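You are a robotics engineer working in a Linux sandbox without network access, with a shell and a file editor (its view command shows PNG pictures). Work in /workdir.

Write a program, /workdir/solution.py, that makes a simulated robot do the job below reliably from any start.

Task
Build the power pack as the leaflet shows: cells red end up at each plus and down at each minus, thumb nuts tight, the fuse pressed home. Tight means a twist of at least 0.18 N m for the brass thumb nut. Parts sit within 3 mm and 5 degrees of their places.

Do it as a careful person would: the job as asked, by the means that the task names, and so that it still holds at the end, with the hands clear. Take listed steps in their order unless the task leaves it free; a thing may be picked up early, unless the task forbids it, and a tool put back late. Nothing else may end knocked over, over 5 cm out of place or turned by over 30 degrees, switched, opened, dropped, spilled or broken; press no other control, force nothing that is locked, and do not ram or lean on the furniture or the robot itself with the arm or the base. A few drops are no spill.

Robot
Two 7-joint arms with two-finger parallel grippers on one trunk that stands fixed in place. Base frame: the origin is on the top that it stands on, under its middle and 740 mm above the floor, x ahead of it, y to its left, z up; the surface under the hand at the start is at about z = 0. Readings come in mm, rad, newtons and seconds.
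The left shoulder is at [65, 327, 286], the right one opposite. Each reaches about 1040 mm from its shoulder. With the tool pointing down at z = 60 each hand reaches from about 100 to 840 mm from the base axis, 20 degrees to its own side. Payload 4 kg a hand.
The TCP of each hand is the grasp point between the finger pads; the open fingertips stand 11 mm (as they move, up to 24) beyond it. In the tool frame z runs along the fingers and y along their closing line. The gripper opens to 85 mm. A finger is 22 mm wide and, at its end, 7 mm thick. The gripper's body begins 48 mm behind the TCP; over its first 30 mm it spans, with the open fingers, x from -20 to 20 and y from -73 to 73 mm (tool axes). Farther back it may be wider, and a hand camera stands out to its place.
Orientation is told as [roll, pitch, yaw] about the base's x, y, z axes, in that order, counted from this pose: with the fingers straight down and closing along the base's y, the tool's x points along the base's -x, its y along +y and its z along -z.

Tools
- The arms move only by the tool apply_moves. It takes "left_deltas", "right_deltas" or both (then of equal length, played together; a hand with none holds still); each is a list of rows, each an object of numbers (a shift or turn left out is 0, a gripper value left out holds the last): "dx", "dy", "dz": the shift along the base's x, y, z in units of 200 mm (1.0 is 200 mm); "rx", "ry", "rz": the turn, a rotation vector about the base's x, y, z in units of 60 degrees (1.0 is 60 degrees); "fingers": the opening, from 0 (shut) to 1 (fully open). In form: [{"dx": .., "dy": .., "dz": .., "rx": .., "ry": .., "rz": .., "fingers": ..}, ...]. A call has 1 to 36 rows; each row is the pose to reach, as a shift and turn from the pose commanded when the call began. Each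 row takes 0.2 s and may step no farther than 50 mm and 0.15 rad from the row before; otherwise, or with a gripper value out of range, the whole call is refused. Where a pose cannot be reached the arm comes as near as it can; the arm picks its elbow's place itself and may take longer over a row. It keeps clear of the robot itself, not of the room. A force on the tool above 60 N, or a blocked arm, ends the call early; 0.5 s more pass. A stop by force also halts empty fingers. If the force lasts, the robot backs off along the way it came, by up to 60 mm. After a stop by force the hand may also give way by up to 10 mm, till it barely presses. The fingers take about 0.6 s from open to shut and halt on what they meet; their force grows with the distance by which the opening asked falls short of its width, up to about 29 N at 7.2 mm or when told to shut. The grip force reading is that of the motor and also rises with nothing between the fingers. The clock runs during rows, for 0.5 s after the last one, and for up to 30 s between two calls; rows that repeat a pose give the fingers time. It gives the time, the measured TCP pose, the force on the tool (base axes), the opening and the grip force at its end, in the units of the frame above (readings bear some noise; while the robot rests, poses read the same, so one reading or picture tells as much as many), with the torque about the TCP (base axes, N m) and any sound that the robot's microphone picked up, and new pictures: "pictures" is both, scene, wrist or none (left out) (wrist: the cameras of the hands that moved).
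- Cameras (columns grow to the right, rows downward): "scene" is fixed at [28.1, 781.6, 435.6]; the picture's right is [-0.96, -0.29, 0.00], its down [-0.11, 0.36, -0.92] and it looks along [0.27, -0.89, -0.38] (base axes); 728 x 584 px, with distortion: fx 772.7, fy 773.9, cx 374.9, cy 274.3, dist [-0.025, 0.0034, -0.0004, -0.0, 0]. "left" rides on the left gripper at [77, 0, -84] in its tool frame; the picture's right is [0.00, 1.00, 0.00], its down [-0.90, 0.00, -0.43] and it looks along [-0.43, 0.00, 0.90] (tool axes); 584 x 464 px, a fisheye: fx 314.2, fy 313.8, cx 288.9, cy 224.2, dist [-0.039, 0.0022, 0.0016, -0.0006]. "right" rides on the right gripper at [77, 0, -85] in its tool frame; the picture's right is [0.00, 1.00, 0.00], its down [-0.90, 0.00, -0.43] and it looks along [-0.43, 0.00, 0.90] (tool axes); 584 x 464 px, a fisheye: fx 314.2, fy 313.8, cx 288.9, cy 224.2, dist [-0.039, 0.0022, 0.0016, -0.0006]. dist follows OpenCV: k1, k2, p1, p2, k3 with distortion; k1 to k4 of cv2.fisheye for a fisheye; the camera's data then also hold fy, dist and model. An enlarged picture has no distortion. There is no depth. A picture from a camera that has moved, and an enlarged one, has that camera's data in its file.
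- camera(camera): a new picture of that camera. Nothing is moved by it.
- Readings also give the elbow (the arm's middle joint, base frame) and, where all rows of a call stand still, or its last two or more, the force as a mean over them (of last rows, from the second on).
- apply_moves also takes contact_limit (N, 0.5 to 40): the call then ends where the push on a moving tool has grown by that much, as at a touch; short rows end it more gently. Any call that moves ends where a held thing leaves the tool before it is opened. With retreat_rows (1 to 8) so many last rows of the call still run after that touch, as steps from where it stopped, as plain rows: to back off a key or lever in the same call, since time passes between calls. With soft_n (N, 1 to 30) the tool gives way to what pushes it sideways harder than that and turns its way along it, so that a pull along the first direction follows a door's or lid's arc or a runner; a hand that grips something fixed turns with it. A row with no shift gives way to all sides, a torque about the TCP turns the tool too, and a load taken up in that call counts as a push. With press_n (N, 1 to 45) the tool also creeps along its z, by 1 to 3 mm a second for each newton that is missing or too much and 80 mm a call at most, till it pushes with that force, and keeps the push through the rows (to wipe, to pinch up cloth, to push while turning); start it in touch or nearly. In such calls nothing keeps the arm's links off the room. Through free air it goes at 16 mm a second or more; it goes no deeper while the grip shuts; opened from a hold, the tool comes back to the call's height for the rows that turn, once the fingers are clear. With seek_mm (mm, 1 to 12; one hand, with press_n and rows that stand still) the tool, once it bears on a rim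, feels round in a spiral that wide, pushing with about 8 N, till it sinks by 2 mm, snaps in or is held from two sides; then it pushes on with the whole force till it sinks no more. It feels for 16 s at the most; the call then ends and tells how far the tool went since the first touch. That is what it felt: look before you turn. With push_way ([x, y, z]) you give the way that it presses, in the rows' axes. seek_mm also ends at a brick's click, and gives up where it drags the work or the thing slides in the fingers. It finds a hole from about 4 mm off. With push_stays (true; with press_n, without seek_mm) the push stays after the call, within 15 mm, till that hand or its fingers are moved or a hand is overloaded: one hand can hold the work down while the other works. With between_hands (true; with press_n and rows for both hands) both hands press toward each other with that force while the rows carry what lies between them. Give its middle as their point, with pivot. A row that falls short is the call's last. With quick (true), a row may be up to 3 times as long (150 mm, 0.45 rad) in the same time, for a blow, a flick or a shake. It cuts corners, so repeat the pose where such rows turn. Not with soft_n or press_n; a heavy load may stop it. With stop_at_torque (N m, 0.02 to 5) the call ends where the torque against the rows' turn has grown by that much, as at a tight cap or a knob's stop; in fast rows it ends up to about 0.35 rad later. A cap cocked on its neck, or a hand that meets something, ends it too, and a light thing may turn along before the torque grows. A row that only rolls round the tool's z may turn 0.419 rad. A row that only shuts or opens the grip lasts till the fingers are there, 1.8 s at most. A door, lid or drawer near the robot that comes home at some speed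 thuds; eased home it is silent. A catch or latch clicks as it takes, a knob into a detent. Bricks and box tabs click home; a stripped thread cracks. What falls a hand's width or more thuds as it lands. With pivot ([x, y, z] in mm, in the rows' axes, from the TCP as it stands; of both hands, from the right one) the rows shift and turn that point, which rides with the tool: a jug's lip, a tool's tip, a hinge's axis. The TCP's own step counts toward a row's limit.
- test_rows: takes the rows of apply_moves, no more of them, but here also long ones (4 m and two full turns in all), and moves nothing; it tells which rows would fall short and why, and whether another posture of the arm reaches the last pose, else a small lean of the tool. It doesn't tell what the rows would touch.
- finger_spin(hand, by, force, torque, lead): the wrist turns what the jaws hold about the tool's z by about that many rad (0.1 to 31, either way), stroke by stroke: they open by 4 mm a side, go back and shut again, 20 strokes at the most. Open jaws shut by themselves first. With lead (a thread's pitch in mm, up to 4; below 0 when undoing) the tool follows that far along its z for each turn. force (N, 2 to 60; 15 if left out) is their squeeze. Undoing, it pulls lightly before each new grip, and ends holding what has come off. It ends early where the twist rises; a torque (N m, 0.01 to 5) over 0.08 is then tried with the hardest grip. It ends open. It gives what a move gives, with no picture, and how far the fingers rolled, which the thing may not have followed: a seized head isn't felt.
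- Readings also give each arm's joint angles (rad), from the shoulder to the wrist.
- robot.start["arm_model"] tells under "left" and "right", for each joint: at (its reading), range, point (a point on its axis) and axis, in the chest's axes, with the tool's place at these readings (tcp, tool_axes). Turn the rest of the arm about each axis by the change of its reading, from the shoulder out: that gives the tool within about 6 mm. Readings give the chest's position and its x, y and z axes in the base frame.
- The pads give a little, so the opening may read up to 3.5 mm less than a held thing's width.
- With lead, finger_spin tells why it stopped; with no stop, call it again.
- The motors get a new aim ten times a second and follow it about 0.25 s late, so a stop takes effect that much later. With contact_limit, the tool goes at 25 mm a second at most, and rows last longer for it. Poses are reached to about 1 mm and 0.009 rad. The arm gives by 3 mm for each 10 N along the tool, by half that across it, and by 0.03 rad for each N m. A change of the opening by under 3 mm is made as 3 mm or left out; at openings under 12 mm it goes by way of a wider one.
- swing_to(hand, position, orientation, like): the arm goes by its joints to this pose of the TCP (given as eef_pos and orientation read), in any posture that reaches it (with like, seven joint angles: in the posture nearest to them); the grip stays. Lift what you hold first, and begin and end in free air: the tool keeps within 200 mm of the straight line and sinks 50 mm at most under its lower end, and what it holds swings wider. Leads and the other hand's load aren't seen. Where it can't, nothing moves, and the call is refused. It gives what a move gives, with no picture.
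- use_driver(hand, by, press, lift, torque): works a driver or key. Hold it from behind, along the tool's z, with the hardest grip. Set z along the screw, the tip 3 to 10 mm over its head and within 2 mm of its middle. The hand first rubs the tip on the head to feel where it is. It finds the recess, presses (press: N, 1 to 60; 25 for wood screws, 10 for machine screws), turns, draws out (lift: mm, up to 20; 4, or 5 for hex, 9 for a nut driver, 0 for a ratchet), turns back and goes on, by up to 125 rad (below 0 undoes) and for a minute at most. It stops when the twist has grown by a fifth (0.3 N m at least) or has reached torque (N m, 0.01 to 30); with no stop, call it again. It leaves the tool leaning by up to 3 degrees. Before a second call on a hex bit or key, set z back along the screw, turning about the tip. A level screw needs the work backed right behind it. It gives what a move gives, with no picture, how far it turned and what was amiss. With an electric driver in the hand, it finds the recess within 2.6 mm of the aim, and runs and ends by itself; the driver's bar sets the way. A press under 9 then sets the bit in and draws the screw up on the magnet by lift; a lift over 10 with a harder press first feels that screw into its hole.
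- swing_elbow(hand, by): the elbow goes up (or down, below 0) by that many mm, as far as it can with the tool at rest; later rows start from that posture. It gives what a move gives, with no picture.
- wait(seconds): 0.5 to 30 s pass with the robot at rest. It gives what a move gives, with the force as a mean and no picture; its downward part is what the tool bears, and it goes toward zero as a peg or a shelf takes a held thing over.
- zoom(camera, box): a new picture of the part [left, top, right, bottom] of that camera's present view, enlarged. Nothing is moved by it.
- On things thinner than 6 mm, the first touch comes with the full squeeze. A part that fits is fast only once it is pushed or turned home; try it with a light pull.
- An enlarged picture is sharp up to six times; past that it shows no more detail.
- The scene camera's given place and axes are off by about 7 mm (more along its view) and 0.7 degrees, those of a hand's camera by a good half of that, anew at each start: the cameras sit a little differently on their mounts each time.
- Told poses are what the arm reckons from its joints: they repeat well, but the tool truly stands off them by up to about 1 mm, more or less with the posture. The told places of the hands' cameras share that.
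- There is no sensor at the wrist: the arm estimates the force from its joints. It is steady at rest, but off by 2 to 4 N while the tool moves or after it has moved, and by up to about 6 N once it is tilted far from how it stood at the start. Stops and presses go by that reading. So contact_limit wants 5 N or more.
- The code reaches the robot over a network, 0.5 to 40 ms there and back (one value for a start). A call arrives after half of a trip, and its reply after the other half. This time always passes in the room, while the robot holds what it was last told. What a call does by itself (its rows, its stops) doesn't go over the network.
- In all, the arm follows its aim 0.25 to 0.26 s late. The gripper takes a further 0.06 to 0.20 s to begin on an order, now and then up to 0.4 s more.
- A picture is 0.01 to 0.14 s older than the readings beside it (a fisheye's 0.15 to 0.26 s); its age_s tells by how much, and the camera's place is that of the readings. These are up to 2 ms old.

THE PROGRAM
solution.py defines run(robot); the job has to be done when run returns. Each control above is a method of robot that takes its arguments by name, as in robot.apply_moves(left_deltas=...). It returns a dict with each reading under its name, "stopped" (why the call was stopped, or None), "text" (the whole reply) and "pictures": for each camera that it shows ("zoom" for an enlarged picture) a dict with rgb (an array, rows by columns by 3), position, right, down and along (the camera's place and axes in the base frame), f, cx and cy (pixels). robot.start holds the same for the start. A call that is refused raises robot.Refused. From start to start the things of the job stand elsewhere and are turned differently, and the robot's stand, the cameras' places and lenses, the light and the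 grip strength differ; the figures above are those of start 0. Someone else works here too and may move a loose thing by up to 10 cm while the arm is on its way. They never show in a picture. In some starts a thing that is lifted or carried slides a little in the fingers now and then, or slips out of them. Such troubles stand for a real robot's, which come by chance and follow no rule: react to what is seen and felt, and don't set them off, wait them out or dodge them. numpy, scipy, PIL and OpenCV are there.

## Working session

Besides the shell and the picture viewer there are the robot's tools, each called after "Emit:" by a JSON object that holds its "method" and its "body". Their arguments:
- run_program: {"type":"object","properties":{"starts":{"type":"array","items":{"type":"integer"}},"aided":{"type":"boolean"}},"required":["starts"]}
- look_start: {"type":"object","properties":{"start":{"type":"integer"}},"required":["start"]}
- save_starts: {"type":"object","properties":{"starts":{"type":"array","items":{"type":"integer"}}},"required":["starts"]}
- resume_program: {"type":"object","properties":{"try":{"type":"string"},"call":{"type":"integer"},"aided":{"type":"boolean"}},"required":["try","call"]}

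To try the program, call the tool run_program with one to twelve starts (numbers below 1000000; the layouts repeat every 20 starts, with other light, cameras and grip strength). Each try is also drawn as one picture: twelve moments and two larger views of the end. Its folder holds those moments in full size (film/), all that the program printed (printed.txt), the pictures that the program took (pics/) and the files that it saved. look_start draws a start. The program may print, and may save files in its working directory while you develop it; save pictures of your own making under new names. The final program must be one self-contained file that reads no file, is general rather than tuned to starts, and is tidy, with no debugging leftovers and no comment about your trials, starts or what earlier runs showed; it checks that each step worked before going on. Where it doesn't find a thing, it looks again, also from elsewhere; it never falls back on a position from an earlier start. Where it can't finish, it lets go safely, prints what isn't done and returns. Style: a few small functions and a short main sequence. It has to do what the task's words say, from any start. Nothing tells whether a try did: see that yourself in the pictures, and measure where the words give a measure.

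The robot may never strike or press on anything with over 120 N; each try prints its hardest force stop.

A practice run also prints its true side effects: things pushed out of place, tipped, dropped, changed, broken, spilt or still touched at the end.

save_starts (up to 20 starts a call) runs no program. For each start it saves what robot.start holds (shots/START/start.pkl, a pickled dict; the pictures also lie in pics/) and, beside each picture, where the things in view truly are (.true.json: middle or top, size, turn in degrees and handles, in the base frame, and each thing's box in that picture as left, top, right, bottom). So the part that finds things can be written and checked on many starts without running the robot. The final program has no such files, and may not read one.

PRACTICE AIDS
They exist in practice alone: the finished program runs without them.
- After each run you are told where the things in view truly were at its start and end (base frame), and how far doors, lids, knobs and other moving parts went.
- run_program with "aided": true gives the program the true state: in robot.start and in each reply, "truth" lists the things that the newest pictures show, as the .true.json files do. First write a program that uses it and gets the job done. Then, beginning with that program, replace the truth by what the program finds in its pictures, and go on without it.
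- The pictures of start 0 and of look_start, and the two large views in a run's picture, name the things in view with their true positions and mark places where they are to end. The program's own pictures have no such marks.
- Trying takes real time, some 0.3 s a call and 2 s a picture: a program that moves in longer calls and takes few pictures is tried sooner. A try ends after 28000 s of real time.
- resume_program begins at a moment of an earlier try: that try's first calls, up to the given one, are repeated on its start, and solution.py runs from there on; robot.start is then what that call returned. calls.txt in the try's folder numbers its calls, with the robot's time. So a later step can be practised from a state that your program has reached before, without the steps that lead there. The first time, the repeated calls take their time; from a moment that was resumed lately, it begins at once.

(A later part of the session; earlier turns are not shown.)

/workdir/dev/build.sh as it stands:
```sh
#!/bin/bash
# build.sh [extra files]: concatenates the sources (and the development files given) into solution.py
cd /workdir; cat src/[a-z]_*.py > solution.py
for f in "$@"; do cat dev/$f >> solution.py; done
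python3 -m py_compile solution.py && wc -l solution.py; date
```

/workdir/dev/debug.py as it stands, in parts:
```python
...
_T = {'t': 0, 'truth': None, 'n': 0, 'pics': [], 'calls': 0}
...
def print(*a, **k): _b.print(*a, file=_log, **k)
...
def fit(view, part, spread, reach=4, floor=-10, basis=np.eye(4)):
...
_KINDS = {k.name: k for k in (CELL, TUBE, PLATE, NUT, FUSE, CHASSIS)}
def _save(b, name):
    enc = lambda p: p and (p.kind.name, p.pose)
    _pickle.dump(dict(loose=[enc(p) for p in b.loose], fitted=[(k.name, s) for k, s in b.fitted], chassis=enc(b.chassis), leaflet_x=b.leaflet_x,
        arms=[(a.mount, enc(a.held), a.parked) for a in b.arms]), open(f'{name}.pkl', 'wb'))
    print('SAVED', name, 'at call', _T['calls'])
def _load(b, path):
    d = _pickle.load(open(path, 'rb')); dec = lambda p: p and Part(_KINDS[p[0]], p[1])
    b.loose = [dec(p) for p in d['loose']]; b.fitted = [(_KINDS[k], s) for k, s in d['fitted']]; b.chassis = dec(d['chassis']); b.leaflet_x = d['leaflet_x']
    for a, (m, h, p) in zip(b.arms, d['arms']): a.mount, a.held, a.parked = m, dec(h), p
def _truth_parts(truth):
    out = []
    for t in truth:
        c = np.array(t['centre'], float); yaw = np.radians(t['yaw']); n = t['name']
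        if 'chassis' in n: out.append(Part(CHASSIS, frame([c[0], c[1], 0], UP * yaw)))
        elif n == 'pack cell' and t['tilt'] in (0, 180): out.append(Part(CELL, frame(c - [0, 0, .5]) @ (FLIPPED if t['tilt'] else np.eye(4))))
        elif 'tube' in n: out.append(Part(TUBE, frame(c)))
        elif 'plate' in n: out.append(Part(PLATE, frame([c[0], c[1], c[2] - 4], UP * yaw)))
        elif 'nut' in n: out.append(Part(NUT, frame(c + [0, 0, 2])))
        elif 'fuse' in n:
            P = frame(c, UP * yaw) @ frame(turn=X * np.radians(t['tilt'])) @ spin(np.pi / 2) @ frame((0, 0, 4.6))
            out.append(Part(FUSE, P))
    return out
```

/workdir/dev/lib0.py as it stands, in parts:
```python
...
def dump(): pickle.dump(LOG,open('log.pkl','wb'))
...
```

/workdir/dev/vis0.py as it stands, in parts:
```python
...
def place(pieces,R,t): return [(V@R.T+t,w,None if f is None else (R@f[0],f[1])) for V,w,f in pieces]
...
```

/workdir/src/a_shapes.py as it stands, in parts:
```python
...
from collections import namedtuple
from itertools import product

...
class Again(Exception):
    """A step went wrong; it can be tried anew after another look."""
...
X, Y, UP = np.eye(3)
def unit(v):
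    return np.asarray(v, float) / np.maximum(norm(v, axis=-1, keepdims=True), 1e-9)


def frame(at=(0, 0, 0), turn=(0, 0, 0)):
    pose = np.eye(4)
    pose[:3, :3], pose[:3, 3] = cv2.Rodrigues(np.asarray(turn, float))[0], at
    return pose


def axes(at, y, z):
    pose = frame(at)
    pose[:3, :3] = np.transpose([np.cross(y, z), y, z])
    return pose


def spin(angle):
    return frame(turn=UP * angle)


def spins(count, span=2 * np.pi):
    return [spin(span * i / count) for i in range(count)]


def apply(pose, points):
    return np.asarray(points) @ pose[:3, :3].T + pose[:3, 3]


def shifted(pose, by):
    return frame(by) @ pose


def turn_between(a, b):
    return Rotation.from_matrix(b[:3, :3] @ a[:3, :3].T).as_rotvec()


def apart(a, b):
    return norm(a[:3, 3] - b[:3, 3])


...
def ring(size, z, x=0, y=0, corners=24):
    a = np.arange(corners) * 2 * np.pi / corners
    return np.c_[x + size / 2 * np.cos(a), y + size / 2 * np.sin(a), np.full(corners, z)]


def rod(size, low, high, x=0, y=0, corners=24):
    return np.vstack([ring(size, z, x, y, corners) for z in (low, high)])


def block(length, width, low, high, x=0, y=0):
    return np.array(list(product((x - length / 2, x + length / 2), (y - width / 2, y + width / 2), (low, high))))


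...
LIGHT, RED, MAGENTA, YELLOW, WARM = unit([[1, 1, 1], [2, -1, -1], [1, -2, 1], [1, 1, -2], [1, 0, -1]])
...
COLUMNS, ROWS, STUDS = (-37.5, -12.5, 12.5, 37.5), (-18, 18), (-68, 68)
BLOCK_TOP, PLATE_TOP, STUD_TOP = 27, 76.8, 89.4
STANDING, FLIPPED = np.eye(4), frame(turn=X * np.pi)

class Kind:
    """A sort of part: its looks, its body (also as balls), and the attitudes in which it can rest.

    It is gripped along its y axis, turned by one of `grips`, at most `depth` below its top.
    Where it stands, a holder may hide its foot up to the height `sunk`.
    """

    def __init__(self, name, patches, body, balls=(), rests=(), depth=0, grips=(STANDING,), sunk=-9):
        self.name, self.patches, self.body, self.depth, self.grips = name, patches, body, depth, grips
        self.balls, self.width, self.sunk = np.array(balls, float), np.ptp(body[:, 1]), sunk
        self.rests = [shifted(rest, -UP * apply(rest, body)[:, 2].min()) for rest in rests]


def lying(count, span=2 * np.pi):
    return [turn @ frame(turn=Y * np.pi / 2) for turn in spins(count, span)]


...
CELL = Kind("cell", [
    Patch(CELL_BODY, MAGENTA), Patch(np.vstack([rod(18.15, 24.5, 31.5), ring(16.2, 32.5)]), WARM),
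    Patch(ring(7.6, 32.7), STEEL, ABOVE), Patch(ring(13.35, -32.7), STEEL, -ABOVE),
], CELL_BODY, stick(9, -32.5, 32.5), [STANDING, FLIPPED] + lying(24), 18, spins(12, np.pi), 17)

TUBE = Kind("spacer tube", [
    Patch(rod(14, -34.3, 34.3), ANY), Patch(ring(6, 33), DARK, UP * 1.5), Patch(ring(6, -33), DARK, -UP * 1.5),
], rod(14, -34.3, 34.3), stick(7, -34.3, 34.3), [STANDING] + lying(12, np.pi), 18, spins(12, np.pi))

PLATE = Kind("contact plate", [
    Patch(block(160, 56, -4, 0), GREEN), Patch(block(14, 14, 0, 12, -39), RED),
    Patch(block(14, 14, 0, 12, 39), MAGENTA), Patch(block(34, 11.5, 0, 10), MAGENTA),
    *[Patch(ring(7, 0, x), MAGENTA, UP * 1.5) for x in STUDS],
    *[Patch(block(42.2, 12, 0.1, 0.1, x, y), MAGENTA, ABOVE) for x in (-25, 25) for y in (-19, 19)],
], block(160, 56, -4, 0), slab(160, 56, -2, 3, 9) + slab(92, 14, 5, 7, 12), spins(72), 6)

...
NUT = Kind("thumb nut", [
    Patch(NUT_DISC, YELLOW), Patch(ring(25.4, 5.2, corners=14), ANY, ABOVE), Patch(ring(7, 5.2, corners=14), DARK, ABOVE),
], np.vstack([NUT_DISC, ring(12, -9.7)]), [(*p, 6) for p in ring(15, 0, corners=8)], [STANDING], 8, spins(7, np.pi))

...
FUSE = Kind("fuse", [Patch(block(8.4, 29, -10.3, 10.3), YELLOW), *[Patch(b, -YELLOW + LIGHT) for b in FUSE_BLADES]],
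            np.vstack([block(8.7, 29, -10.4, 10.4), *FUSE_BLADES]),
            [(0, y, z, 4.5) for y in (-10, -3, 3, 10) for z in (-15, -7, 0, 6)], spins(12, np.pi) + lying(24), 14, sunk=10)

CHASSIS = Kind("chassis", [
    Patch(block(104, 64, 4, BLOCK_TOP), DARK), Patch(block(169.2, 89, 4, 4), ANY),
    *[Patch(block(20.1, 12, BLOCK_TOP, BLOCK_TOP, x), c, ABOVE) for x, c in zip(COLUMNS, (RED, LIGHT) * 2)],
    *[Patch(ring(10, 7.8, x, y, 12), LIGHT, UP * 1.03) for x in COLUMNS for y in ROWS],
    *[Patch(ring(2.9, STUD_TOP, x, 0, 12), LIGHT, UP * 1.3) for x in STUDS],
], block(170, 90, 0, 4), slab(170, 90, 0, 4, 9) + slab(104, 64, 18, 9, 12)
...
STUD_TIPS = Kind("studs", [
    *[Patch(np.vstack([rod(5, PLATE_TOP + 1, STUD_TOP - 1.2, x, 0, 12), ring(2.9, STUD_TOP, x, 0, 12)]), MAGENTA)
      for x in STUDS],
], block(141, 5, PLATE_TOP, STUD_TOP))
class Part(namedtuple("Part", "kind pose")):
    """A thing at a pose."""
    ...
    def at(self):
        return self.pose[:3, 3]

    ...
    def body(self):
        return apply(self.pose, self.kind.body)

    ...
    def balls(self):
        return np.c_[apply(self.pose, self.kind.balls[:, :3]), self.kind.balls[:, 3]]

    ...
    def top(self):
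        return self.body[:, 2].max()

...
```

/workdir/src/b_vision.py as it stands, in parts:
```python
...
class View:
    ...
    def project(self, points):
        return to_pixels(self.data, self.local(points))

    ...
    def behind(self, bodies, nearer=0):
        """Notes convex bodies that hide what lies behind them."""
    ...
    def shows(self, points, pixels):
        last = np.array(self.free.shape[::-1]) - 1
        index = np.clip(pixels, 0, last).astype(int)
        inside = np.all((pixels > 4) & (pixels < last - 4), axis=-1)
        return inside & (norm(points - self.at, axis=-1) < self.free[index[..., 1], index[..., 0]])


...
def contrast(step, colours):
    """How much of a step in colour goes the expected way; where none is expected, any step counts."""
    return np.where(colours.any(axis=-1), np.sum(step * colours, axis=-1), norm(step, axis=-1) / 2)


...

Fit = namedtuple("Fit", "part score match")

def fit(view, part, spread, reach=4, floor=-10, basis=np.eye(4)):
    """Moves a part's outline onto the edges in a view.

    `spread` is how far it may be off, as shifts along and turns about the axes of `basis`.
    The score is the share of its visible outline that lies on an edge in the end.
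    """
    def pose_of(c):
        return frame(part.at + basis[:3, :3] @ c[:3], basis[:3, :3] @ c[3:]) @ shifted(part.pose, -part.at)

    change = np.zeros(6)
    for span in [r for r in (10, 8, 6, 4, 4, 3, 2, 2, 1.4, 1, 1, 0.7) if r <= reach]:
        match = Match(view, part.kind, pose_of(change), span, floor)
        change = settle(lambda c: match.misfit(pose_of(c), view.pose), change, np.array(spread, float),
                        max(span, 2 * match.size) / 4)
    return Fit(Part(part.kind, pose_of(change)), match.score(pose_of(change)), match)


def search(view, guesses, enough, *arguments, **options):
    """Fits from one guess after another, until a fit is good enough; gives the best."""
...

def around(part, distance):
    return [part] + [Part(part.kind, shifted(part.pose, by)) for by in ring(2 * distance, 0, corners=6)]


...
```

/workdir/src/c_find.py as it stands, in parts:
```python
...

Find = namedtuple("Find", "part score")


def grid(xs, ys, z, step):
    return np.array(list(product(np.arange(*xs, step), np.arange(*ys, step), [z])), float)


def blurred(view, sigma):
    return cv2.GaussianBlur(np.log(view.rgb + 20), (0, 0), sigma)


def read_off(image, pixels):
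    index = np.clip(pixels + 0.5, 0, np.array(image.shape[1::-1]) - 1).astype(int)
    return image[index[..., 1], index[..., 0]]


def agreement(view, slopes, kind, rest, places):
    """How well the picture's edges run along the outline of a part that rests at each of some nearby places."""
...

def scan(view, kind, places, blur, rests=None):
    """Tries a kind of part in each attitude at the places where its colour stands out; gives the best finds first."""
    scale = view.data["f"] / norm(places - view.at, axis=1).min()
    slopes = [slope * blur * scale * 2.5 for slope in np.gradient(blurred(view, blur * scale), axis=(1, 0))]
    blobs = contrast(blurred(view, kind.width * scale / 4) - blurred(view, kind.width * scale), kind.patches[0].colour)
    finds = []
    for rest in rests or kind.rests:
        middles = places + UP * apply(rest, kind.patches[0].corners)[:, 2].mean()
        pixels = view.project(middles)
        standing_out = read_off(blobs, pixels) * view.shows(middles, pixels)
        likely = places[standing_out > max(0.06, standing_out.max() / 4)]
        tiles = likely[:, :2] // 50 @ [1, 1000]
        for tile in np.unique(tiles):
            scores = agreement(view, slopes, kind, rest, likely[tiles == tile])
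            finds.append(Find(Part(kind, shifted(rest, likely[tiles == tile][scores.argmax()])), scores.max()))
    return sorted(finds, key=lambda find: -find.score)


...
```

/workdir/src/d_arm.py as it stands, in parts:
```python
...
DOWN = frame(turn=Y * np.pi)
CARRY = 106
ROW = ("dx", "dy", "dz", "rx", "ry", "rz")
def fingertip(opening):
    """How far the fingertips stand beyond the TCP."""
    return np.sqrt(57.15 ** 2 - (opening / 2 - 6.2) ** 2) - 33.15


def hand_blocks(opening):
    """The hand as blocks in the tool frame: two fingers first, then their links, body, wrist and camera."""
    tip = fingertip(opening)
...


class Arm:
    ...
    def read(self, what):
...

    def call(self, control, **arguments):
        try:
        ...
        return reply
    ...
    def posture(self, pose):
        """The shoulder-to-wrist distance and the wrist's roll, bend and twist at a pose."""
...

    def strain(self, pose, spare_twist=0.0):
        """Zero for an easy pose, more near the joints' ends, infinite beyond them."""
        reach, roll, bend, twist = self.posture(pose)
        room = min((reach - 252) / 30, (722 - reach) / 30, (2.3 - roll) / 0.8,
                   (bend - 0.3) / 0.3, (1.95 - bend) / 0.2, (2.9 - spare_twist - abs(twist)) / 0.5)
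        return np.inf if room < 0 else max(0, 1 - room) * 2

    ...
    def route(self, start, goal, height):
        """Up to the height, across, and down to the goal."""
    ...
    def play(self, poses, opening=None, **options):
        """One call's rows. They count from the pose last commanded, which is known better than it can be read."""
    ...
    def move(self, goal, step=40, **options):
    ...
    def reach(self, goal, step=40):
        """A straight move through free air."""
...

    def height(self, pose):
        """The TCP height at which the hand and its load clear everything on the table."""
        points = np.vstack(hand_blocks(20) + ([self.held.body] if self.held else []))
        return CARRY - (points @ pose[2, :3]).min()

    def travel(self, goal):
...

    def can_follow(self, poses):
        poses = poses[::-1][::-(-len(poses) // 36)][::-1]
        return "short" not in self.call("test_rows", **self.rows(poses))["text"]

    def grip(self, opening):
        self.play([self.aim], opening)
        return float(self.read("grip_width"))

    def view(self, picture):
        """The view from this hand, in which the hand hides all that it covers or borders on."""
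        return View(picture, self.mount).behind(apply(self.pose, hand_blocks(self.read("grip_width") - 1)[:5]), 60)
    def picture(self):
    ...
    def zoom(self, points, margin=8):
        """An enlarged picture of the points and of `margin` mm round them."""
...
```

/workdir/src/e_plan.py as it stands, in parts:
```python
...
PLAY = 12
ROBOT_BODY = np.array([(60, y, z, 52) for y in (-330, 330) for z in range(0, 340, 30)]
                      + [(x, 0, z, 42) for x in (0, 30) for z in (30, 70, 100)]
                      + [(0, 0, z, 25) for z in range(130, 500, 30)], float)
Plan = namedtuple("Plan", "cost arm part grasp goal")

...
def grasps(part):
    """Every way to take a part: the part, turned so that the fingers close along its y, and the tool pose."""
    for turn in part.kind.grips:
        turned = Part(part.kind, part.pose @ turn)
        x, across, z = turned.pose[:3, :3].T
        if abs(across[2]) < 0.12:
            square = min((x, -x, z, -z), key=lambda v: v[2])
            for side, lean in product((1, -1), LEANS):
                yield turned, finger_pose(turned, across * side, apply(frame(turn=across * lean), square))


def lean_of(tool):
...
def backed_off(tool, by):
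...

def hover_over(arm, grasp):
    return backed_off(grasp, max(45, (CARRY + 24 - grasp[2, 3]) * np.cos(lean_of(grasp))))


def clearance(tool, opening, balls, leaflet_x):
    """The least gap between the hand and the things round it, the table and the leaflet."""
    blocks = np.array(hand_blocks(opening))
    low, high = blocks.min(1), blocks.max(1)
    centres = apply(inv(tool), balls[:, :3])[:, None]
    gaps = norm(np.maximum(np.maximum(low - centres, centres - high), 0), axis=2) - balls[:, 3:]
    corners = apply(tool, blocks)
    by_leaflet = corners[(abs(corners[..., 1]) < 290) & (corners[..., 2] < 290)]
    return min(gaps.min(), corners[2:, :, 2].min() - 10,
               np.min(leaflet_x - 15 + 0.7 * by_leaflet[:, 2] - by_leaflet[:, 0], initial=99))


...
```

```bash
cd /workdir; cp -r src src_old; python3 - <<'EOF'
p='src/a_shapes.py'; s=open(p).read()
a=s.index('class Kind:'); b=s.index('def lying(')
s=s[:a]+'''class Kind:
    """A sort of part: its looks, its body (also as balls), the attitudes in which it can rest and its symmetry.

    It is gripped along its y axis, at most `depth` below its top. Where it stands, a holder may hide `sunk` of its foot.
    """

    def __init__(self, name, patches, body, balls=(), rests=(), symmetry=1, depth=0, sunk=-9):
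        self.name, self.patches, self.body, self.depth, self.sunk = name, patches, body, depth, sunk
        self.balls, self.width, self.turns = np.array(balls, float), np.ptp(body[:, 1]), spins(symmetry)
        self.rests = [shifted(rest, -UP * apply(rest, body)[:, 2].min()) for rest in rests]


'''+s[b:]
s=s.replace("lying(24), 18, spins(12, np.pi), 17)","lying(24), symmetry=24, depth=18, sunk=17)")
s=s.replace("lying(12, np.pi), 18, spins(12, np.pi))","lying(12, np.pi), symmetry=24, depth=18)")
s=s.replace("spins(72), 6)","spins(72), depth=6)")
s=s.replace("[STANDING], 8, spins(7, np.pi))","[STANDING], symmetry=14, depth=8)")
s=s.replace("lying(24), 14, sunk=10)","lying(24), symmetry=2, depth=14, sunk=10)")
open(p,'w').write(s)

p='src/d_arm.py'; s=open(p).read()
s=s.replace("CARRY = 106","CARRY = 110")
s=s.replace("def strain(self, pose, spare_twist=0.0):","def strain(self, pose):").replace("(2.9 - spare_twist - abs(twist))","(2.9 - abs(twist))")
s=s.replace('''    def height(self, pose):''','''    def feel(self, goal, force):
        """Goes toward a goal until it meets something twice; gives the distance that is left along the way."""
        way = unit(goal[:3, 3] - self.aim[:3, 3])
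        for _ in range(2):
            stopped = self.move(goal, 8, contact_limit=force)
            left = (goal[:3, 3] - self.pose[:3, 3]) @ way
            if not stopped or left < 3.5:
                break
        return left

    def height(self, pose):''')
s=s.replace('''    def can_follow(self, poses):''','''    def rise(self):
        self.move(shifted(self.aim, UP * max(0, self.height(self.aim) - self.aim[2, 3])), 15)

    def pointing_down(self, at, twist):
        """The upright tool pose at a point with the camera away from the shoulder, then twisted."""
        return axes(at, unit(np.cross(at - self.shoulder, UP)), -UP) @ spin(twist * self.side)

    def can_follow(self, poses):''')
s=s.replace('''        self.play([self.aim], opening)
        return float(self.read("grip_width"))
''','''        self.play([self.aim], opening)

    def holds(self, kind):
        return -4 < self.read("grip_width") - kind.width < 2.5
''')
open(p,'w').write(s)

p='src/b_vision.py'; s=open(p).read()
s=s.replace('''def around(part, distance):
    return [part] + [Part(part.kind, shifted(part.pose, by)) for by in ring(2 * distance, 0, corners=6)]''','''def around(part, distance, plane=STANDING):
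    shifts = ring(2 * distance, 0, corners=6) @ plane[:3, :3].T
    return [part] + [Part(part.kind, shifted(part.pose, by)) for by in shifts]''')
s=s.replace('Fit = namedtuple("Fit", "part score match")','Find = namedtuple("Find", "part score match", defaults=[None])').replace("return Fit(","return Find(")
open(p,'w').write(s)

p='src/c_find.py'; s=open(p).read()
s=s.replace('Find = namedtuple("Find", "part score")\n\n\n','')
s=s.replace('''def blurred(view, sigma):
    return cv2.GaussianBlur(np.log(view.rgb + 20), (0, 0), sigma)
''','''def blurred(view, sigma):
    box = (int(sigma * 1.22) * 2 + 1,) * 2
    return cv2.blur(cv2.blur(np.log(view.rgb + 20), box), box)
''')
a=s.index('def scan(')
s=s[:a]+'''def scan(view, kind, places, rests):
    """Tries a kind of part in each attitude at the places where its colour stands out; gives the best finds first."""
    scale, blur = view.data["f"] / norm(places - view.at, axis=1).min(), max(1.2, kind.width / 24)
    slopes = [slope * blur * scale * 2.5 for slope in np.gradient(blurred(view, blur * scale), axis=(1, 0))]
    blobs = contrast(blurred(view, kind.width * scale / 4) - blurred(view, kind.width * scale), kind.patches[0].colour)
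    finds = []
    for rest in rests:
        middles = places + UP * apply(rest, kind.patches[0].corners)[:, 2].mean()
        pixels = view.project(middles)
        standing_out = read_off(blobs, pixels) * view.shows(middles, pixels)
        likely = places[standing_out > max(0.04, standing_out.max() / 4)]
        tiles = likely[:, :2] // 50 @ [1, 1000]
        for tile in np.unique(tiles):
            scores = agreement(view, slopes, kind, rest, likely[tiles == tile])
            finds.append(Find(Part(kind, shifted(rest, likely[tiles == tile][scores.argmax()])), scores.max()))
    return sorted(finds, key=lambda find: -find.score)


def gap(a, b):
    """The distance between two sets of balls."""
    return np.min(norm(a[:, None, :3] - b[:, :3], axis=2) - a[:, 3:] - b[:, 3])


def brightness(views, points):
    """The brightness at points on the table in each view; not a number where it doesn't show."""
    pixels = [view.project(points) for view in views]
    return np.array([np.where(view.shows(points, p), read_off(blurred(view, 1), p) @ LIGHT, np.nan)
                     for view, p in zip(views, pixels)])


def find_leaflet(views):
    """The middle of the leaflet's foot: the longest stretch where the table ahead gives way to white."""
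    points = grid((380, 700), (-400, 400), 0, 4).reshape(80, -1, 3)
    light = brightness(views, points)
    steps = np.nan_to_num(np.clip(np.fmax.reduce(light[:, 4:] - light[:, :-4]), 0, 0.4) - 0.15)
    along = ndimage.uniform_filter1d(steps, LEAFLET_WIDTH // 4, mode="constant")
    return points[2:-2].reshape(-1, 3)[along.argmax()]


def plain_spots(views):
    """Places where the pictures show nothing but a bare, even top."""
    places = grid((200, 441), (-300, 301), 4, 20)
    light = brightness(views, places[:, None] + grid((-42, 43), (-42, 43), 0, 6))
    return places[np.fmin.reduce(np.ptp(light, axis=2)) < 0.35]
'''
open(p,'w').write(s)
p='src/a_shapes.py'; s=open(p).read()
s=s.replace("BLOCK_TOP, PLATE_TOP, STUD_TOP = 27, 76.8, 89.4","BOARD_TOP, BLOCK_TOP, PLATE_TOP, STUD_TOP, LEAFLET_WIDTH = 8, 27, 76.8, 89.4, 420")
open(p,'w').write(s)

p='src/e_plan.py'; s=open(p).read()
s=s.replace('Plan = namedtuple("Plan", "cost arm part grasp goal")','Room = namedtuple("Room", "balls leaflet")\nPlan = namedtuple("Plan", "cost arm part grasp end")')
s=s.replace("    for turn in part.kind.grips:\n","    for turn in part.kind.turns[:(len(part.kind.turns) + 1) // 2]:\n")
s=s.replace("def hover_over(arm, grasp):","def hover_over(grasp):")
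a=s.index('def clearance(')
s=s[:a]+'''def clearance(tool, opening, room):
    """The least gap between the hand and the things round it, the table and the leaflet, which leans back."""
    blocks = np.array(hand_blocks(opening))
    low, high = blocks.min(1), blocks.max(1)
    centres = apply(inv(tool), room.balls[:, :3])[:, None]
    gaps = norm(np.maximum(np.maximum(low - centres, centres - high), 0), axis=2) - room.balls[:, 3:]
    ahead, aside, up = np.moveaxis(apply(tool, blocks) - room.leaflet, -1, 0)
    before_leaflet = np.maximum(0.7 * up - ahead - 12, np.maximum(abs(aside) - LEAFLET_WIDTH / 2 - 40, up - 290))
    return min(gaps.min(), up[2:].min() - 10, before_leaflet.min())


def awkwardness(arm, poses, opening, room):
    """The cost of having the hand at these poses: by its lean, its joints and its clearance. Infinite if it can't be."""
    if lean_of(poses[0]) > 0.93 or abs(poses[0][2, 1]) > 0.15:
        return np.inf
    total = (lean_of(poses[0]) / 0.35) ** 2 + sum(arm.strain(pose) for pose in poses) / 2
    for pose in poses:
        room_left = clearance(pose, opening, room) if total < np.inf else 0
        total += np.inf if room_left < 0 else max(0, 8 - room_left) ** 2 / 12
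    return total


def placings(arm, held, goals, room):
    """The cost and the tool pose for each goal at which the hand can set down what it holds."""
    tools = [goal @ inv(held.pose) for goal in goals]
    costs = [awkwardness(arm, [tool, shifted(tool, UP * 60)], held.kind.width + PLAY, room) for tool in tools]
    return [(cost, tool) for cost, tool in zip(costs, tools) if cost < np.inf]


def detour(arm, tool):
    """The cost of getting to a pose from where the hand is."""
    return 0.7 * arm.parked + min(1, norm(turn_between(arm.aim, tool))) / 2


def make_plans(arms, part, goals, room):
    """The ways to take a part and bring it to one of the goal poses, the best first."""
    plans, ends = [], {}
    for arm, (turned, grasp) in product(arms, list(grasps(part))):
        held = Part(part.kind, inv(grasp) @ turned.pose)
        way = [grasp, backed_off(grasp, 25), hover_over(grasp), shifted(grasp, UP * (CARRY - part.low))]
        picking = awkwardness(arm, way, part.kind.width + PLAY, room) + detour(arm, grasp)
        if picking < np.inf:
            key, twist = (arm.name, *np.round(held.pose[:3, :3] * 20).ravel()), arm.posture(grasp)[3]
            if key not in ends:
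                ends[key] = [(cost, end, arm.posture(end)[3]) for cost, end in placings(arm, held, goals, room)]
            plans += [Plan(picking + cost + abs(twist - last) / 8, arm, turned, grasp, end) for cost, end, last in ends[key]]
    return sorted(plans, key=lambda plan: plan.cost)
'''
open(p,'w').write(s)
EOF
cat > src/f_bench.py <<'EOF'


# ---------------------------------------------------------------- knowing where things are

NEEDED = {PLATE: 1, CELL: 8, FUSE: 1, NUT: 2, TUBE: 2}
SUPPORTS = np.array([0, BOARD_TOP, 20])
RESTING = (6, 6, 0.01, 0.001, 0.001, 0.2)
LEVEL = (6, 6, 5, 0.002, 0.002, 0.2)
TILTED = (6, 6, 6, 0.15, 0.15, 0.2)
IN_HAND = (4, 0.7, 4, 0.01, 0.1, 0.01)


class Bench:
    """What is known of the things on the table, and the two arms that look at them."""

    def __init__(self, robot):
        readings = dict(robot.start)
        self.arms = [Arm(robot, name, readings) for name in ("left", "right")]
        self.chassis, self.leaflet, self.spots = None, X * 450, []
        self.loose, self.fitted, self.misses, self.surveys = [], [], [], 0

    @property
    def busy_arm(self):
        return min(self.arms, key=lambda arm: (not arm.held, arm.parked))

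    def pack(self):
        return [self.chassis] + [Part(kind, self.chassis.pose @ seat) for kind, seat in self.fitted]

    def others(self, part=None):
        return [p for p in self.loose + self.pack() if not (part and p.kind is part.kind and apart(p.pose, part.pose) < 10)]

    def room(self, part=None):
        return Room(np.vstack([ROBOT_BODY] + [p.balls for p in self.others(part)]), self.leaflet)

    def park(self, arm):
        if not arm.parked:
            arm.travel(frame((165, 600 * arm.side, 330), UP * -1.9 * arm.side) @ DOWN)
            arm.parked = True

    def call_on(self, arm):
        for other in self.arms:
            if other is not arm:
                self.park(other)
        arm.parked = False

    def overlook(self, arm, x, y, twist):
        self.call_on(arm)
        arm.travel(arm.pointing_down(np.array([x, y, 270]), twist))
        return arm.picture()

    def look(self, arm, part, points=None, margin=8):
        """An enlarged view of a part, with all that is known to stand before it."""
        hiders = [p.body for p in self.others(part) if p.kind is not CHASSIS]
        hiders += [apply(arm.pose, arm.held.body)] if arm.held else []
        return arm.zoom(part.body if points is None else apply(part.pose, points), margin).behind(hiders)

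    def table(self, view, kind, height):
        """The places near a view's camera where a kind of part may be."""
        places = grid((70, 620), (-560, 480), height, max(2.5, kind.width / 14))
        ahead, aside, _ = (places - self.leaflet).T
        return places[(norm((places - view.at)[:, :2], axis=1) < 330) & ((ahead < 0) | (abs(aside) > LEAFLET_WIDTH / 2))]

    def landmark(self):
        """The part by which the pack is seen best, and its seat."""
        return next(((kind, seat) for kind, seat in self.fitted if kind is PLATE), (CHASSIS, STANDING))

    def measure_pack(self, arm):
        kind, seat = self.landmark()
        part = Part(kind, self.chassis.pose @ seat)
        view = self.look(arm, part, None if kind is PLATE else block(140, 64, 4, 50))
        found = search(view, around(part, 9), 0.8, (8, 8, 6, 0.01, 0.01, 0.15), 8)
        if found.score < 0.6:
            raise Again("the pack is not where it was")
        self.chassis = Part(CHASSIS, found.part.pose @ inv(seat))
        return found

    def guesses_of_pack(self, view):
        kind, seat = self.landmark()
        known, rests = self.chassis, kind.rests
        if known:
            yield known
        if self.fitted:
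            rests = [rest for rest in rests if rest[:3, 0] @ known.pose[:3, 0] > -0.1]
        for find in scan(view, kind, self.table(view, kind, Part(kind, seat).low), rests)[:4]:
            yield Part(CHASSIS, find.part.pose @ inv(seat))
        self.chassis = known

    def find_pack(self, arm):
        """Looks for the pack from above, from one place after another."""
        for x, y, twist in ((290, 0, 0.6), (230, -40, -0.8), (360, 60, -1.2), (300, -120, 1.4), (300, 120, 1.4)):
            for self.chassis in self.guesses_of_pack(self.overlook(arm, x, y, twist)):
                with suppress(Again):
                    return self.measure_pack(arm)
        raise Again("the chassis is not to be seen")

    def calibrate(self, arm):
        """Finds how the hand's camera sits, from views of the chassis all round."""
        self.find_pack(arm)
        fits = []
        for twist, offset, height in ((2, 55, 190), (0.7, -55, 150), (-0.7, 55, 150), (-2, -55, 190)):
            arm.travel(arm.pointing_down(np.r_[self.chassis.at[:2], height], twist) @ frame((-15, offset, 0)))
            fits.append(self.measure_pack(arm))
            arm.mount, misfit = solve_mount(fits)
        if misfit > 2:
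            raise Again("the chassis moved while the camera was measured")

    def survey(self):
        """Looks the whole table over, from other angles each time, and lists the parts that are still to be fitted."""
        turn, shift = 0.5 * np.sin(2.4 * self.surveys), 50 * np.sin(1.7 * self.surveys)
        self.surveys += 1
        views = [self.overlook(arm, 300 + shift, y * arm.side, twist + turn)
                 for arm in sorted(self.arms, key=lambda arm: arm.parked)
                 for y, twist in ((20, -0.6), (250, -1.2), (250, 1.5))]
        self.leaflet, self.spots, self.loose = find_leaflet(views), plain_spots(views), []
        for kind, needed in NEEDED.items():
            missing = needed - sum(fitted is kind for fitted, _ in self.fitted)
            finds = [find for view in views * (missing > 0)
                     for find in scan(view, kind, self.table(view, kind, 20 if kind is PLATE else BOARD_TOP), kind.rests)]
            for find in sorted(finds, key=self.doubt):
                if missing and find.score > 0.25 and self.is_vacant(find.part):
                    self.loose.append(find.part)
                    missing -= 1

    def doubt(self, find):
        unlikely = find.part.upright == (find.part.kind is FUSE)
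        return 0.15 * unlikely + 0.2 * sum(apart(find.part.pose, miss) < 20 for miss in self.misses) - find.score

    def is_vacant(self, part):
        on_chassis = np.all(abs(apply(inv(self.chassis.pose), part.at)[:2]) < (85, 45))
        return not on_chassis and all(gap(part.balls, other.balls) > 0 for other in self.loose + self.pack())

    def measure(self, arm, part):
        """Looks at a loose part from close by and corrects what is known of it."""
        view = self.look(arm, part, margin=22)
        self.loose = self.others(part)[:len(self.loose) - 1]
        finds = scan(view, part.kind, grid((-16, 17), (-16, 17), 0, 2) + [*part.at[:2], part.low], part.kind.rests)
        best_of_each = {find.part.upright: find.part for find in finds[::-1]}
        found = max((refine(view, guess) for guess in best_of_each.values()), key=lambda f: f.score, default=None)
        if not found or found.score < 0.55:
            self.misses.append(part.pose)
            raise Again(f"the {part.kind.name} is not where it was")
        self.loose.insert(0, found.part)
        return found.part

    def measure_held(self, arm):
        tool, kind = arm.pose, arm.held.kind
        part = Part(kind, tool @ arm.held.pose)
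        guesses = around(part, 6, tool @ frame(turn=X * np.pi / 2))
        found = search(arm.zoom(part.body, 10), guesses, 0.75, IN_HAND, 4, basis=tool)
        if found.score < 0.5 or not arm.holds(kind):
            raise Again(f"the {kind.name} is not in the fingers as it was")
        arm.held = Part(kind, inv(tool) @ found.part.pose)

    def is_seated(self, arm, kind, seat):
        part = Part(kind, self.chassis.pose @ seat)
        view = self.look(arm, part)
        found = fit(view, part, (3, 3, 0.01, 0.03, 0.03, 0.2), 3, max(BLOCK_TOP, part.floor))
        return found.score > 0.45 and apart(found.part.pose, part.pose) < 2.6


def refine(view, guess):
    """A part's exact pose. It is taken to rest level on the table or a board unless it clearly doesn't."""
    level = fit(view, guess, LEVEL, 4, guess.floor)
    drop, ray = min(SUPPORTS - level.part.low, key=abs), level.part.at - view.at
    resting = fit(view, Part(guess.kind, shifted(level.part.pose, ray / ray[2] * drop)), RESTING, 2, guess.floor)
    tilted = search(view, [level.part, guess], 0.8, TILTED, 6, guess.floor)
    return max((resting.score + 0.2 * (abs(drop) < 3), 2, resting), (level.score + 0.1, 1, level), (tilted.score, 0, tilted))[2]
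EOF
rm src/f_job.py
cat > src/g_job.py <<'EOF'


# ---------------------------------------------------------------- the job

STROKE, PITCH, TORQUE = 3 * 2 * np.pi / 14, 0.8, 0.25
NUT_STARTED, NUT_HOME, FUSE_HOME = PLATE_TOP + 14.5, PLATE_TOP + 9.7, PLATE_TOP + 20.4


def resting_goals(bench, kind, goals=()):
    """Poses on a bare spot in which to put a part down; if there are such, only those from which it gets to the goals."""
    if not len(bench.spots):
        raise Again("no bare spot is in sight")
    room = bench.room()
    spot = max(bench.spots, key=lambda s: min(130, gap(np.array([[*s, 0]]), room.balls)) - norm(s - X * 320) / 8)
    rests = [shifted(rest, spot) for rest in kind.rests[::len(kind.rests) // 14 + 1] + kind.rests[1:2]]
    useful = [rest for rest in rests if len(goals) and make_plans(bench.arms, Part(kind, rest), goals, room)]
    return [rest @ turn for rest in useful or rests for turn in kind.turns]


def first_plan(bench, part, goals):
    for plan in make_plans(bench.arms, part, goals, bench.room(part))[:40:2]:
        arm = plan.arm
        bench.call_on(arm)
        there, on = arm.route(arm.aim, hover_over(plan.grasp), 150), arm.route(plan.grasp, plan.end, 170)
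        if arm.can_follow(there + [plan.grasp] * 3 + on + [plan.end] * 3):
            return plan
    return None


def choose(bench, kind, goals):
    """Picks the part that needs the least turning, and a plan that takes it to a goal or else to a better place."""
    parts = sorted((p for p in bench.loose if p.kind is kind), key=lambda p: -round(p.pose[2, 2] * goals[0][2, 2]))
    for by_stages, part in product((False, True), parts):
        plan = first_plan(bench, part, resting_goals(bench, kind, goals) if by_stages else goals)
        if plan:
            return plan
    raise Again(f"no {kind.name} is within reach" if parts else f"no {kind.name} is to be seen")


def fetch(bench, kind, goals):
    """Takes a part, once a close look has confirmed how it lies."""
    plan, seen = choose(bench, kind, goals), []
    while not any(apart(plan.part.pose, part.pose) < 0.01 for part in seen):
        plan.arm.travel(hover_over(plan.grasp))
        seen.append(bench.measure(plan.arm, plan.part))
        plan = choose(bench, kind, goals)
    arm, part, grasp = plan.arm, plan.part, plan.grasp
    arm.grip(kind.width + PLAY)
    arm.travel(hover_over(grasp))
    arm.reach(backed_off(grasp, (part.top - grasp[2, 3] + 28) / np.cos(lean_of(grasp))))
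    if arm.feel(grasp, 7) > 3.5:
        raise Again(f"the fingers met something on the way to the {kind.name}")
    arm.grip(0)
    bench.loose = [p for p in bench.loose if apart(p.pose, part.pose) > 1]
    arm.held = Part(kind, inv(arm.pose) @ part.pose)
    arm.held.pose[1, 3] = 0
    arm.move(shifted(arm.aim, UP * 25), 12)
    arm.rise()
    if not arm.holds(kind):
        raise Again(f"the {kind.name} was not lifted")
    bench.measure_held(arm)
    return arm


def best_placing(bench, arm, goals):
    options = placings(arm, arm.held, goals, bench.room())
    return min(options, key=lambda o: o[0] + detour(arm, o[1]), default=(0, None))[1]


def let_go(arm):
    arm.grip(arm.held.kind.width + 9)
    arm.held = None
    arm.reach(backed_off(arm.aim, 22), 12)
    arm.rise()


def put_down(bench, arm, goals=()):
    """Sets the held part on a bare spot."""
    kind = arm.held.kind
    tool = best_placing(bench, arm, resting_goals(bench, kind, goals))
    tool = best_placing(bench, arm, resting_goals(bench, kind)) if tool is None else tool
    if tool is None:
        raise Again(f"there is no way to put the {kind.name} down")
    arm.travel(shifted(tool, UP * 14))
    arm.feel(shifted(tool, UP * -8), 6)
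    bench.loose.insert(0, Part(kind, arm.pose @ arm.held.pose))
    let_go(arm)


def carry_to(bench, kind, seat):
    """Brings a part of this kind over its seat, by way of a bare spot if need be. Gives the arm and the turned seat."""
    goals = [bench.chassis.pose @ seat @ turn for turn in kind.turns]
    for _ in range(3):
        arm = bench.busy_arm if bench.busy_arm.held else fetch(bench, kind, goals)
        tool = best_placing(bench, arm, goals)
        if tool is not None:
            seat = inv(bench.chassis.pose) @ tool @ arm.held.pose
            arm.travel(shifted(tool, UP * (arm.height(tool) + 8 - tool[2, 3])))
            return arm, seat
        put_down(bench, arm, goals)
    raise Again(f"the {kind.name} cannot be brought to its seat")


def install(bench, kind, seat, entry, force=8):
    """Sets a part on its seat, which it enters over the last `entry` mm."""
    arm, seat = carry_to(bench, kind, seat)
    hover = arm.aim
    if kind is PLATE:
        arm.reach(hover @ frame((0, 75, 0)))
    bench.measure_pack(arm)
    if kind is PLATE:
        arm.reach(hover)
    if kind is NUT:
        studs = Part(STUD_TIPS, bench.chassis.pose)
        view = bench.look(arm, studs, rod(20, PLATE_TOP, STUD_TOP, seat[0, 3]))
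        bench.chassis = Part(CHASSIS, fit(view, studs, (2, 2, 0.01, 0.001, 0.001, 0.001), 2).part.pose)
    bench.measure_held(arm)
    tool = bench.chassis.pose @ seat @ inv(arm.held.pose)
    arm.reach(shifted(tool, UP * (entry + 3)))
    if arm.feel(shifted(tool, UP * -1.5), force) > 1.5 + entry / 2:
        raise Again(f"the {kind.name} does not go in")
    let_go(arm)
    bench.fitted.append((kind, seat))
    bench.measure_pack(arm)
    if not bench.is_seated(arm, kind, seat):
        bench.fitted.pop()
        raise Again(f"the {kind.name} is not in its seat")


def stand_over(bench, place, turns, swing=0.0):
    """Brings an upright hand over a place on the pack, in a turn from which it can swing both ways."""
    def cost(option):
        arm, tool = option[0], bench.chassis.pose @ frame(place) @ option[1]
        poses = [shifted(tool, UP * 50) @ spin(angle) for angle in np.linspace(-swing, swing, 5)]
        return awkwardness(arm, poses, 40, bench.room()) + detour(arm, tool)

    arm, turn = min(product(bench.arms, [DOWN @ turn for turn in turns]), key=cost)
    bench.call_on(arm)
    arm.travel(shifted(bench.chassis.pose @ frame(place) @ turn, UP * 60))
    bench.measure_pack(arm)
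    return arm, bench.chassis.pose @ frame(place) @ turn


def tighten(bench, x):
    """Screws a nut down in strokes that clear the terminals, until two strokes in a row stop at the torque."""
    arm, tool = stand_over(bench, (x, 0, PLATE_TOP + 6.5), spins(2), STROKE / 2)
    start, stops = backed_off(tool, fingertip(NUT.width)) @ spin(-STROKE / 2), 0
    arm.grip(36)
    arm.reach(shifted(start, UP * 20))
    if arm.feel(start, 7) > 3.5:
        raise Again("the fingers met something on the way to the nut")
    for _ in range(45):
        reply = arm.call("finger_spin", hand=arm.name, by=STROKE, force=15, torque=TORQUE, lead=PITCH)
        arm.aim, stops = arm.pose, stops + 1 if "torque" in (reply["stopped"] or "") else 0
        if stops == 2:
            break
        arm.reach(start)
    arm.reach(shifted(arm.aim, UP * 50), 12)
    bench.measure_pack(arm)
    if stops < 2 or not bench.is_seated(arm, NUT, frame((x, 0, NUT_HOME))):
        raise Again("the nut is not down and tight")


def press_fuse(bench):
    """Presses the fuse home with the shut fingertips."""
    seat = frame((0, 0, FUSE_HOME), UP * np.pi / 2)
    arm, tool = stand_over(bench, (0, 0, FUSE_HOME + 10.4), spins(12))
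    touch = backed_off(tool, fingertip(0))
    arm.grip(0)
    arm.reach(shifted(touch, UP * 12))
    arm.move(shifted(touch, UP * -16), 4, contact_limit=32)
    arm.reach(shifted(touch, UP * 40), 12)
    arm.grip(60)
    bench.measure_pack(arm)
    if not bench.is_seated(arm, FUSE, seat):
        raise Again("the fuse is not home")


def set_up(bench):
    for arm in bench.arms:
        bench.calibrate(arm)
    bench.survey()


def recover(bench):
    """After a mishap: lifts the hands clear and finds out anew where things are."""
    for arm in bench.arms:
        if arm.held and not arm.holds(arm.held.kind):
            arm.held = None
        arm.rise()
        if not arm.held:
            arm.grip(85)
    bench.find_pack(bench.busy_arm)
    if not bench.busy_arm.held:
        bench.survey()


def insist(bench, action, *arguments):
    for attempt in range(6):
        try:
            if attempt:
                recover(bench)
            return action(bench, *arguments)
        except Again as trouble:
            print(f"Trouble: {trouble}.")
    raise GiveUp


def steps():
    """The leaflet's steps in their order: a name, an action and its arguments."""
    yield "finding the parts", set_up
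    for sign, attitude, columns in (("plus", STANDING, COLUMNS[::2]), ("minus", FLIPPED, COLUMNS[1::2])):
        for x, y in product(columns, ROWS):
            yield f"a cell at {sign}", install, CELL, frame((x, y, 40.3)) @ attitude, BLOCK_TOP - 7.5
    for x in STUDS:
        yield "a spacer tube", install, TUBE, frame((x, 0, 38.3)), STUD_TOP - 4
    yield "the contact plate", install, PLATE, frame((0, 0, PLATE_TOP)), STUD_TOP - PLATE_TOP + 4
    for x in STUDS:
        yield "a thumb nut", install, NUT, frame((x, 0, NUT_STARTED)), STUD_TOP + 9.7 - NUT_STARTED, 6
        yield "tightening it", tighten, x
    yield "the fuse", install, FUSE, frame((0, 0, FUSE_HOME), UP * np.pi / 2), 9.2, 12
    yield "pressing it home", press_fuse


def run(robot):
    bench, to_do = Bench(robot), list(steps())
    try:
        while to_do:
            insist(bench, *to_do[0][1:])
            to_do.pop(0)
    except GiveUp:
        print("Not done:", "; ".join(step[0] for step in to_do))
    for arm in sorted(bench.arms, key=lambda arm: arm.parked):
        with suppress(Again):
            if arm.held:
                put_down(bench, arm)
            bench.park(arm)
EOF
sed -i 's/^from itertools import product/from contextlib import suppress\nfrom itertools import product/' src/a_shapes.py
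python3 - <<'EOF'
p='/workdir/dev/debug.py'; s=open(p).read()
a=s.index("def _save("); b=s.index("def _truth_parts")
s=s[:a]+'''def _save(b, name):
    enc = lambda p: p and (p.kind.name, p.pose)
    _pickle.dump(dict(loose=[enc(p) for p in b.loose], fitted=[(k.name, s) for k, s in b.fitted], chassis=enc(b.chassis), leaflet=b.leaflet, spots=b.spots,
        arms=[(a.mount, enc(a.held), a.parked) for a in b.arms]), open(f'{name}.pkl', 'wb'))
    print('SAVED', name, 'at call', _T['calls'])
def _load(b, path):
    d = _pickle.load(open(path, 'rb')); dec = lambda p: p and Part(_KINDS[p[0]], p[1])
    b.loose = [dec(p) for p in d['loose']]; b.fitted = [(_KINDS[k], s) for k, s in d['fitted']]; b.chassis = dec(d['chassis'])
    b.leaflet, b.spots = d.get('leaflet', X * 500), d.get('spots', [])
    for a, (m, h, p) in zip(b.arms, d['arms']): a.mount, a.held, a.parked = m, dec(h), p
_insist = insist
def insist(bench, action, *arguments):
    k = _T['step'] = _T.get('step', -1) + 1
    print(f'STEP {k} {action.__name__} {arguments[0].name if arguments and hasattr(arguments[0], "name") else ""} real {_time.time() - _T["t0"]:.0f}')
    _save(bench, f'step{k:02d}')
    return _insist(bench, action, *arguments)
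_T['t0'] = _time.time()
_survey = Bench.survey
def _s(self):
    _survey(self)
    print('SURVEY leaflet', self.leaflet, 'spots', len(self.spots), [(p.kind.name[:4], *p.at[:2].astype(int).tolist(), round(p.pose[2, 2])) for p in self.loose])
Bench.survey = _s
_first_plan = first_plan
def first_plan(bench, part, goals):
    t = _time.time(); p = _first_plan(bench, part, goals)
    print('  PLAN', part.kind.name, part.at, len(goals), p and (p.arm.name, round(p.cost, 2), 'lean', round(np.degrees(lean_of(p.grasp))), round(np.degrees(lean_of(p.end)))), f'{_time.time() - t:.1f}s')
    return p
_feel = Arm.feel
def _f(self, goal, force):
    r = _feel(self, goal, force); print(f'  FEEL left {r:.1f}'); return r
Arm.feel = _f
_is_seated = Bench.is_seated
def _i(self, arm, kind, seat):
    r = _is_seated(self, arm, kind, seat); print('  SEATED', kind.name, r); return r
Bench.is_seated = _i
_solve = solve_mount
def solve_mount(fits):
    m, e = _solve(fits); print('  MOUNT', m[:3, 3], turn_between(np.eye(4), m) * 1000, round(e, 2)); return m, e
def _resume(robot, folder, first, last=99, skip=()):
    """goes on from the state saved before a step"""
    bench = Bench(robot); _load(bench, f'/workdir/runs/{folder}/step{first:02d}.pkl')
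    for k, step in enumerate(steps()):
        _T['step'] = k - 1
        if first <= k <= last and k not in skip: insist(bench, *step[1:])
    _save(bench, 'end')
    return bench
'''+s[b:]
open(p,'w').write(s)
EOF
dev/build.sh debug.py
```

```text
1250 solution.py
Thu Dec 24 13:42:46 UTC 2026
```

```bash
cd /workdir; python3 - <<'EOF'
p='src/f_bench.py'; s=open(p).read()
s=s.replace("        self.loose = self.others(part)[:len(self.loose) - 1]\n","        self.forget(part)\n")
s=s.replace('''    def room(self, part=None):''','''    def forget(self, part):
        self.loose = [p for p in self.loose if apart(p.pose, part.pose) > 1]

    def room(self, part=None):''')
open(p,'w').write(s)
p='src/g_job.py'; s=open(p).read()
s=s.replace("    bench.loose = [p for p in bench.loose if apart(p.pose, part.pose) > 1]\n","    bench.forget(part)\n")
open(p,'w').write(s)
EOF
cat > dev/sum.sh <<'EOF'
#!/bin/bash
# sum.sh run-folder-prefix : short account of tries
for d in /workdir/runs/$1*; do echo "== $(basename $d)"; grep -h "^STEP\|Trouble\|Not done\|SURVEY\|!!\|SEATED.*False\|Error\|thud\|crack\|click" $d/log.txt | sed 's/^STEP \([0-9]*\) .* real \([0-9]*\)/S\1:\2/' | cut -c1-${2:-330} | awk '/^S[0-9]/{printf "%s ",$0;next}{print "\n"$0}'; echo; tail -n 8 $d/printed.txt | cut -c1-200; done
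EOF
chmod +x dev/sum.sh; dev/build.sh debug.py
```

```text
1253 solution.py
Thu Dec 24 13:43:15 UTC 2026
```

Emit:
{"method": "run_program", "body": {"starts": [28], "aided": true}}

```text
start 28: the program ran to its end; ended at 1336 s after 687 calls; force stops 0; side effects: none; picture: runs/024_start28/film.png
truly, at the start (base frame, mm): power pack chassis middle [367.0, -23.0, 45.0], turned -69.0 degrees; pack cell middle [224.0, 274.0, 41.0], turned 28.0 degrees; pack cell middle [258.0, 218.0, 41.0], turned -85.0 degrees; pack cell middle [302.0, 292.0, 41.0], turned -85.0 degrees; pack cell middle [307.0, 222.0, 41.0], turned -85.0 degrees; pack cell middle [352.0, 296.0, 41.0], turned -85.0 degrees; pack cell middle [357.0, 226.0, 41.0], turned -85.0 degrees; pack cell middle [402.0, 300.0, 41.0], turned -85.0 degrees; pack cell middle [407.0, 230.0, 41.0], turned -85.0 degrees; contact plate middle [430.0, -266.0, 28.0], turned -90.0 degrees; spacer tube middle [335.0, -216.0, 42.0], turned -90.0 degrees; spacer tube middle [335.0, -316.0, 42.0], turned -90.0 degrees; brass thumb nut middle [228.0, -156.0, 16.0], turned -133.0 degrees; brass thumb nut middle [236.0, -316.0, 16.0], turned -100.0 degrees; yellow fuse middle [210.0, -264.0, 13.0], turned -142.0 degrees; pack cells board middle [330.0, 259.0, 12.0], turned -85.0 degrees
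truly, at the end (base frame, mm): power pack chassis middle [366.0, -19.0, 45.0], turned -73.0 degrees; pack cell middle [360.0, -60.0, 40.0], turned -99.0 degrees; pack cell middle [345.0, -13.0, 40.0], turned -96.0 degrees; pack cell middle [338.0, 11.0, 40.0], turned -89.0 degrees; pack cell middle [353.0, -36.0, 40.0], turned -84.0 degrees; contact plate middle [366.0, -19.0, 81.0], turned -73.0 degrees; brass thumb nut middle [386.0, -84.0, 84.0], turned -177.0 degrees; brass thumb nut middle [346.0, 46.0, 84.0], turned -96.0 degrees; yellow fuse middle [194.0, -78.0, 5.0], turned 89.0 degrees; blue work shirt middle [296.0, 641.0, 41.0], its own corners (two of the hem, then the upper outer ends) [[340.0, 776.0, 2.0], [314.0, 640.0, 1.0], [220.0, 726.0, 3.0], [374.0, 710.0, 1.0]], the middle of its top edge [288.0, 502.0, 9.0], 13% lying open
```

```bash
cd /workdir; dev/sum.sh 024
```

```text
== 024_start28
S0:2 
SURVEY leaflet [512.   4.   0.] spots 39 [('cont', 434, -268, 1), ('cell', 352, 297, 1), ('cell', 410, 232, 1), ('cell', 225, 277, 1), ('cell', 360, 230, 1), ('cell', 405, 302, -1), ('cell', 310, 225, -1), ('cell', 257, 220, -1), ('cell', 302, 292, -1), ('fuse', 210, -260, 0), ('thum', 240, -317, 1), ('thum', 230, -155, 1), ('sp
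S1:92 S2:120 S3:152 S4:171 S5:193 S6:231 S7:253 S8:274 S9:294 S10:316 S11:337 
Trouble: the contact plate does not go in.

Trouble: the contact plate does not go in.
S12:380 S13:401 S14:613 S15:630 S16:799 
Trouble: no fuse is within reach.

SURVEY leaflet [512.   0.   0.] spots 37 [('fuse', 207, -85, 0)]

Trouble: the fuse is not where it was.

SURVEY leaflet [508.  16.   0.] spots 43 [('fuse', 302, -240, 0)]

Trouble: the fuse is not in the fingers as it was.

Trouble: the fuse is not in the fingers as it was.

Trouble: the fuse is not in the fingers as it was.

Trouble: the fuse is not in the fingers as it was.

Not done: the fuse; pressing it home
```

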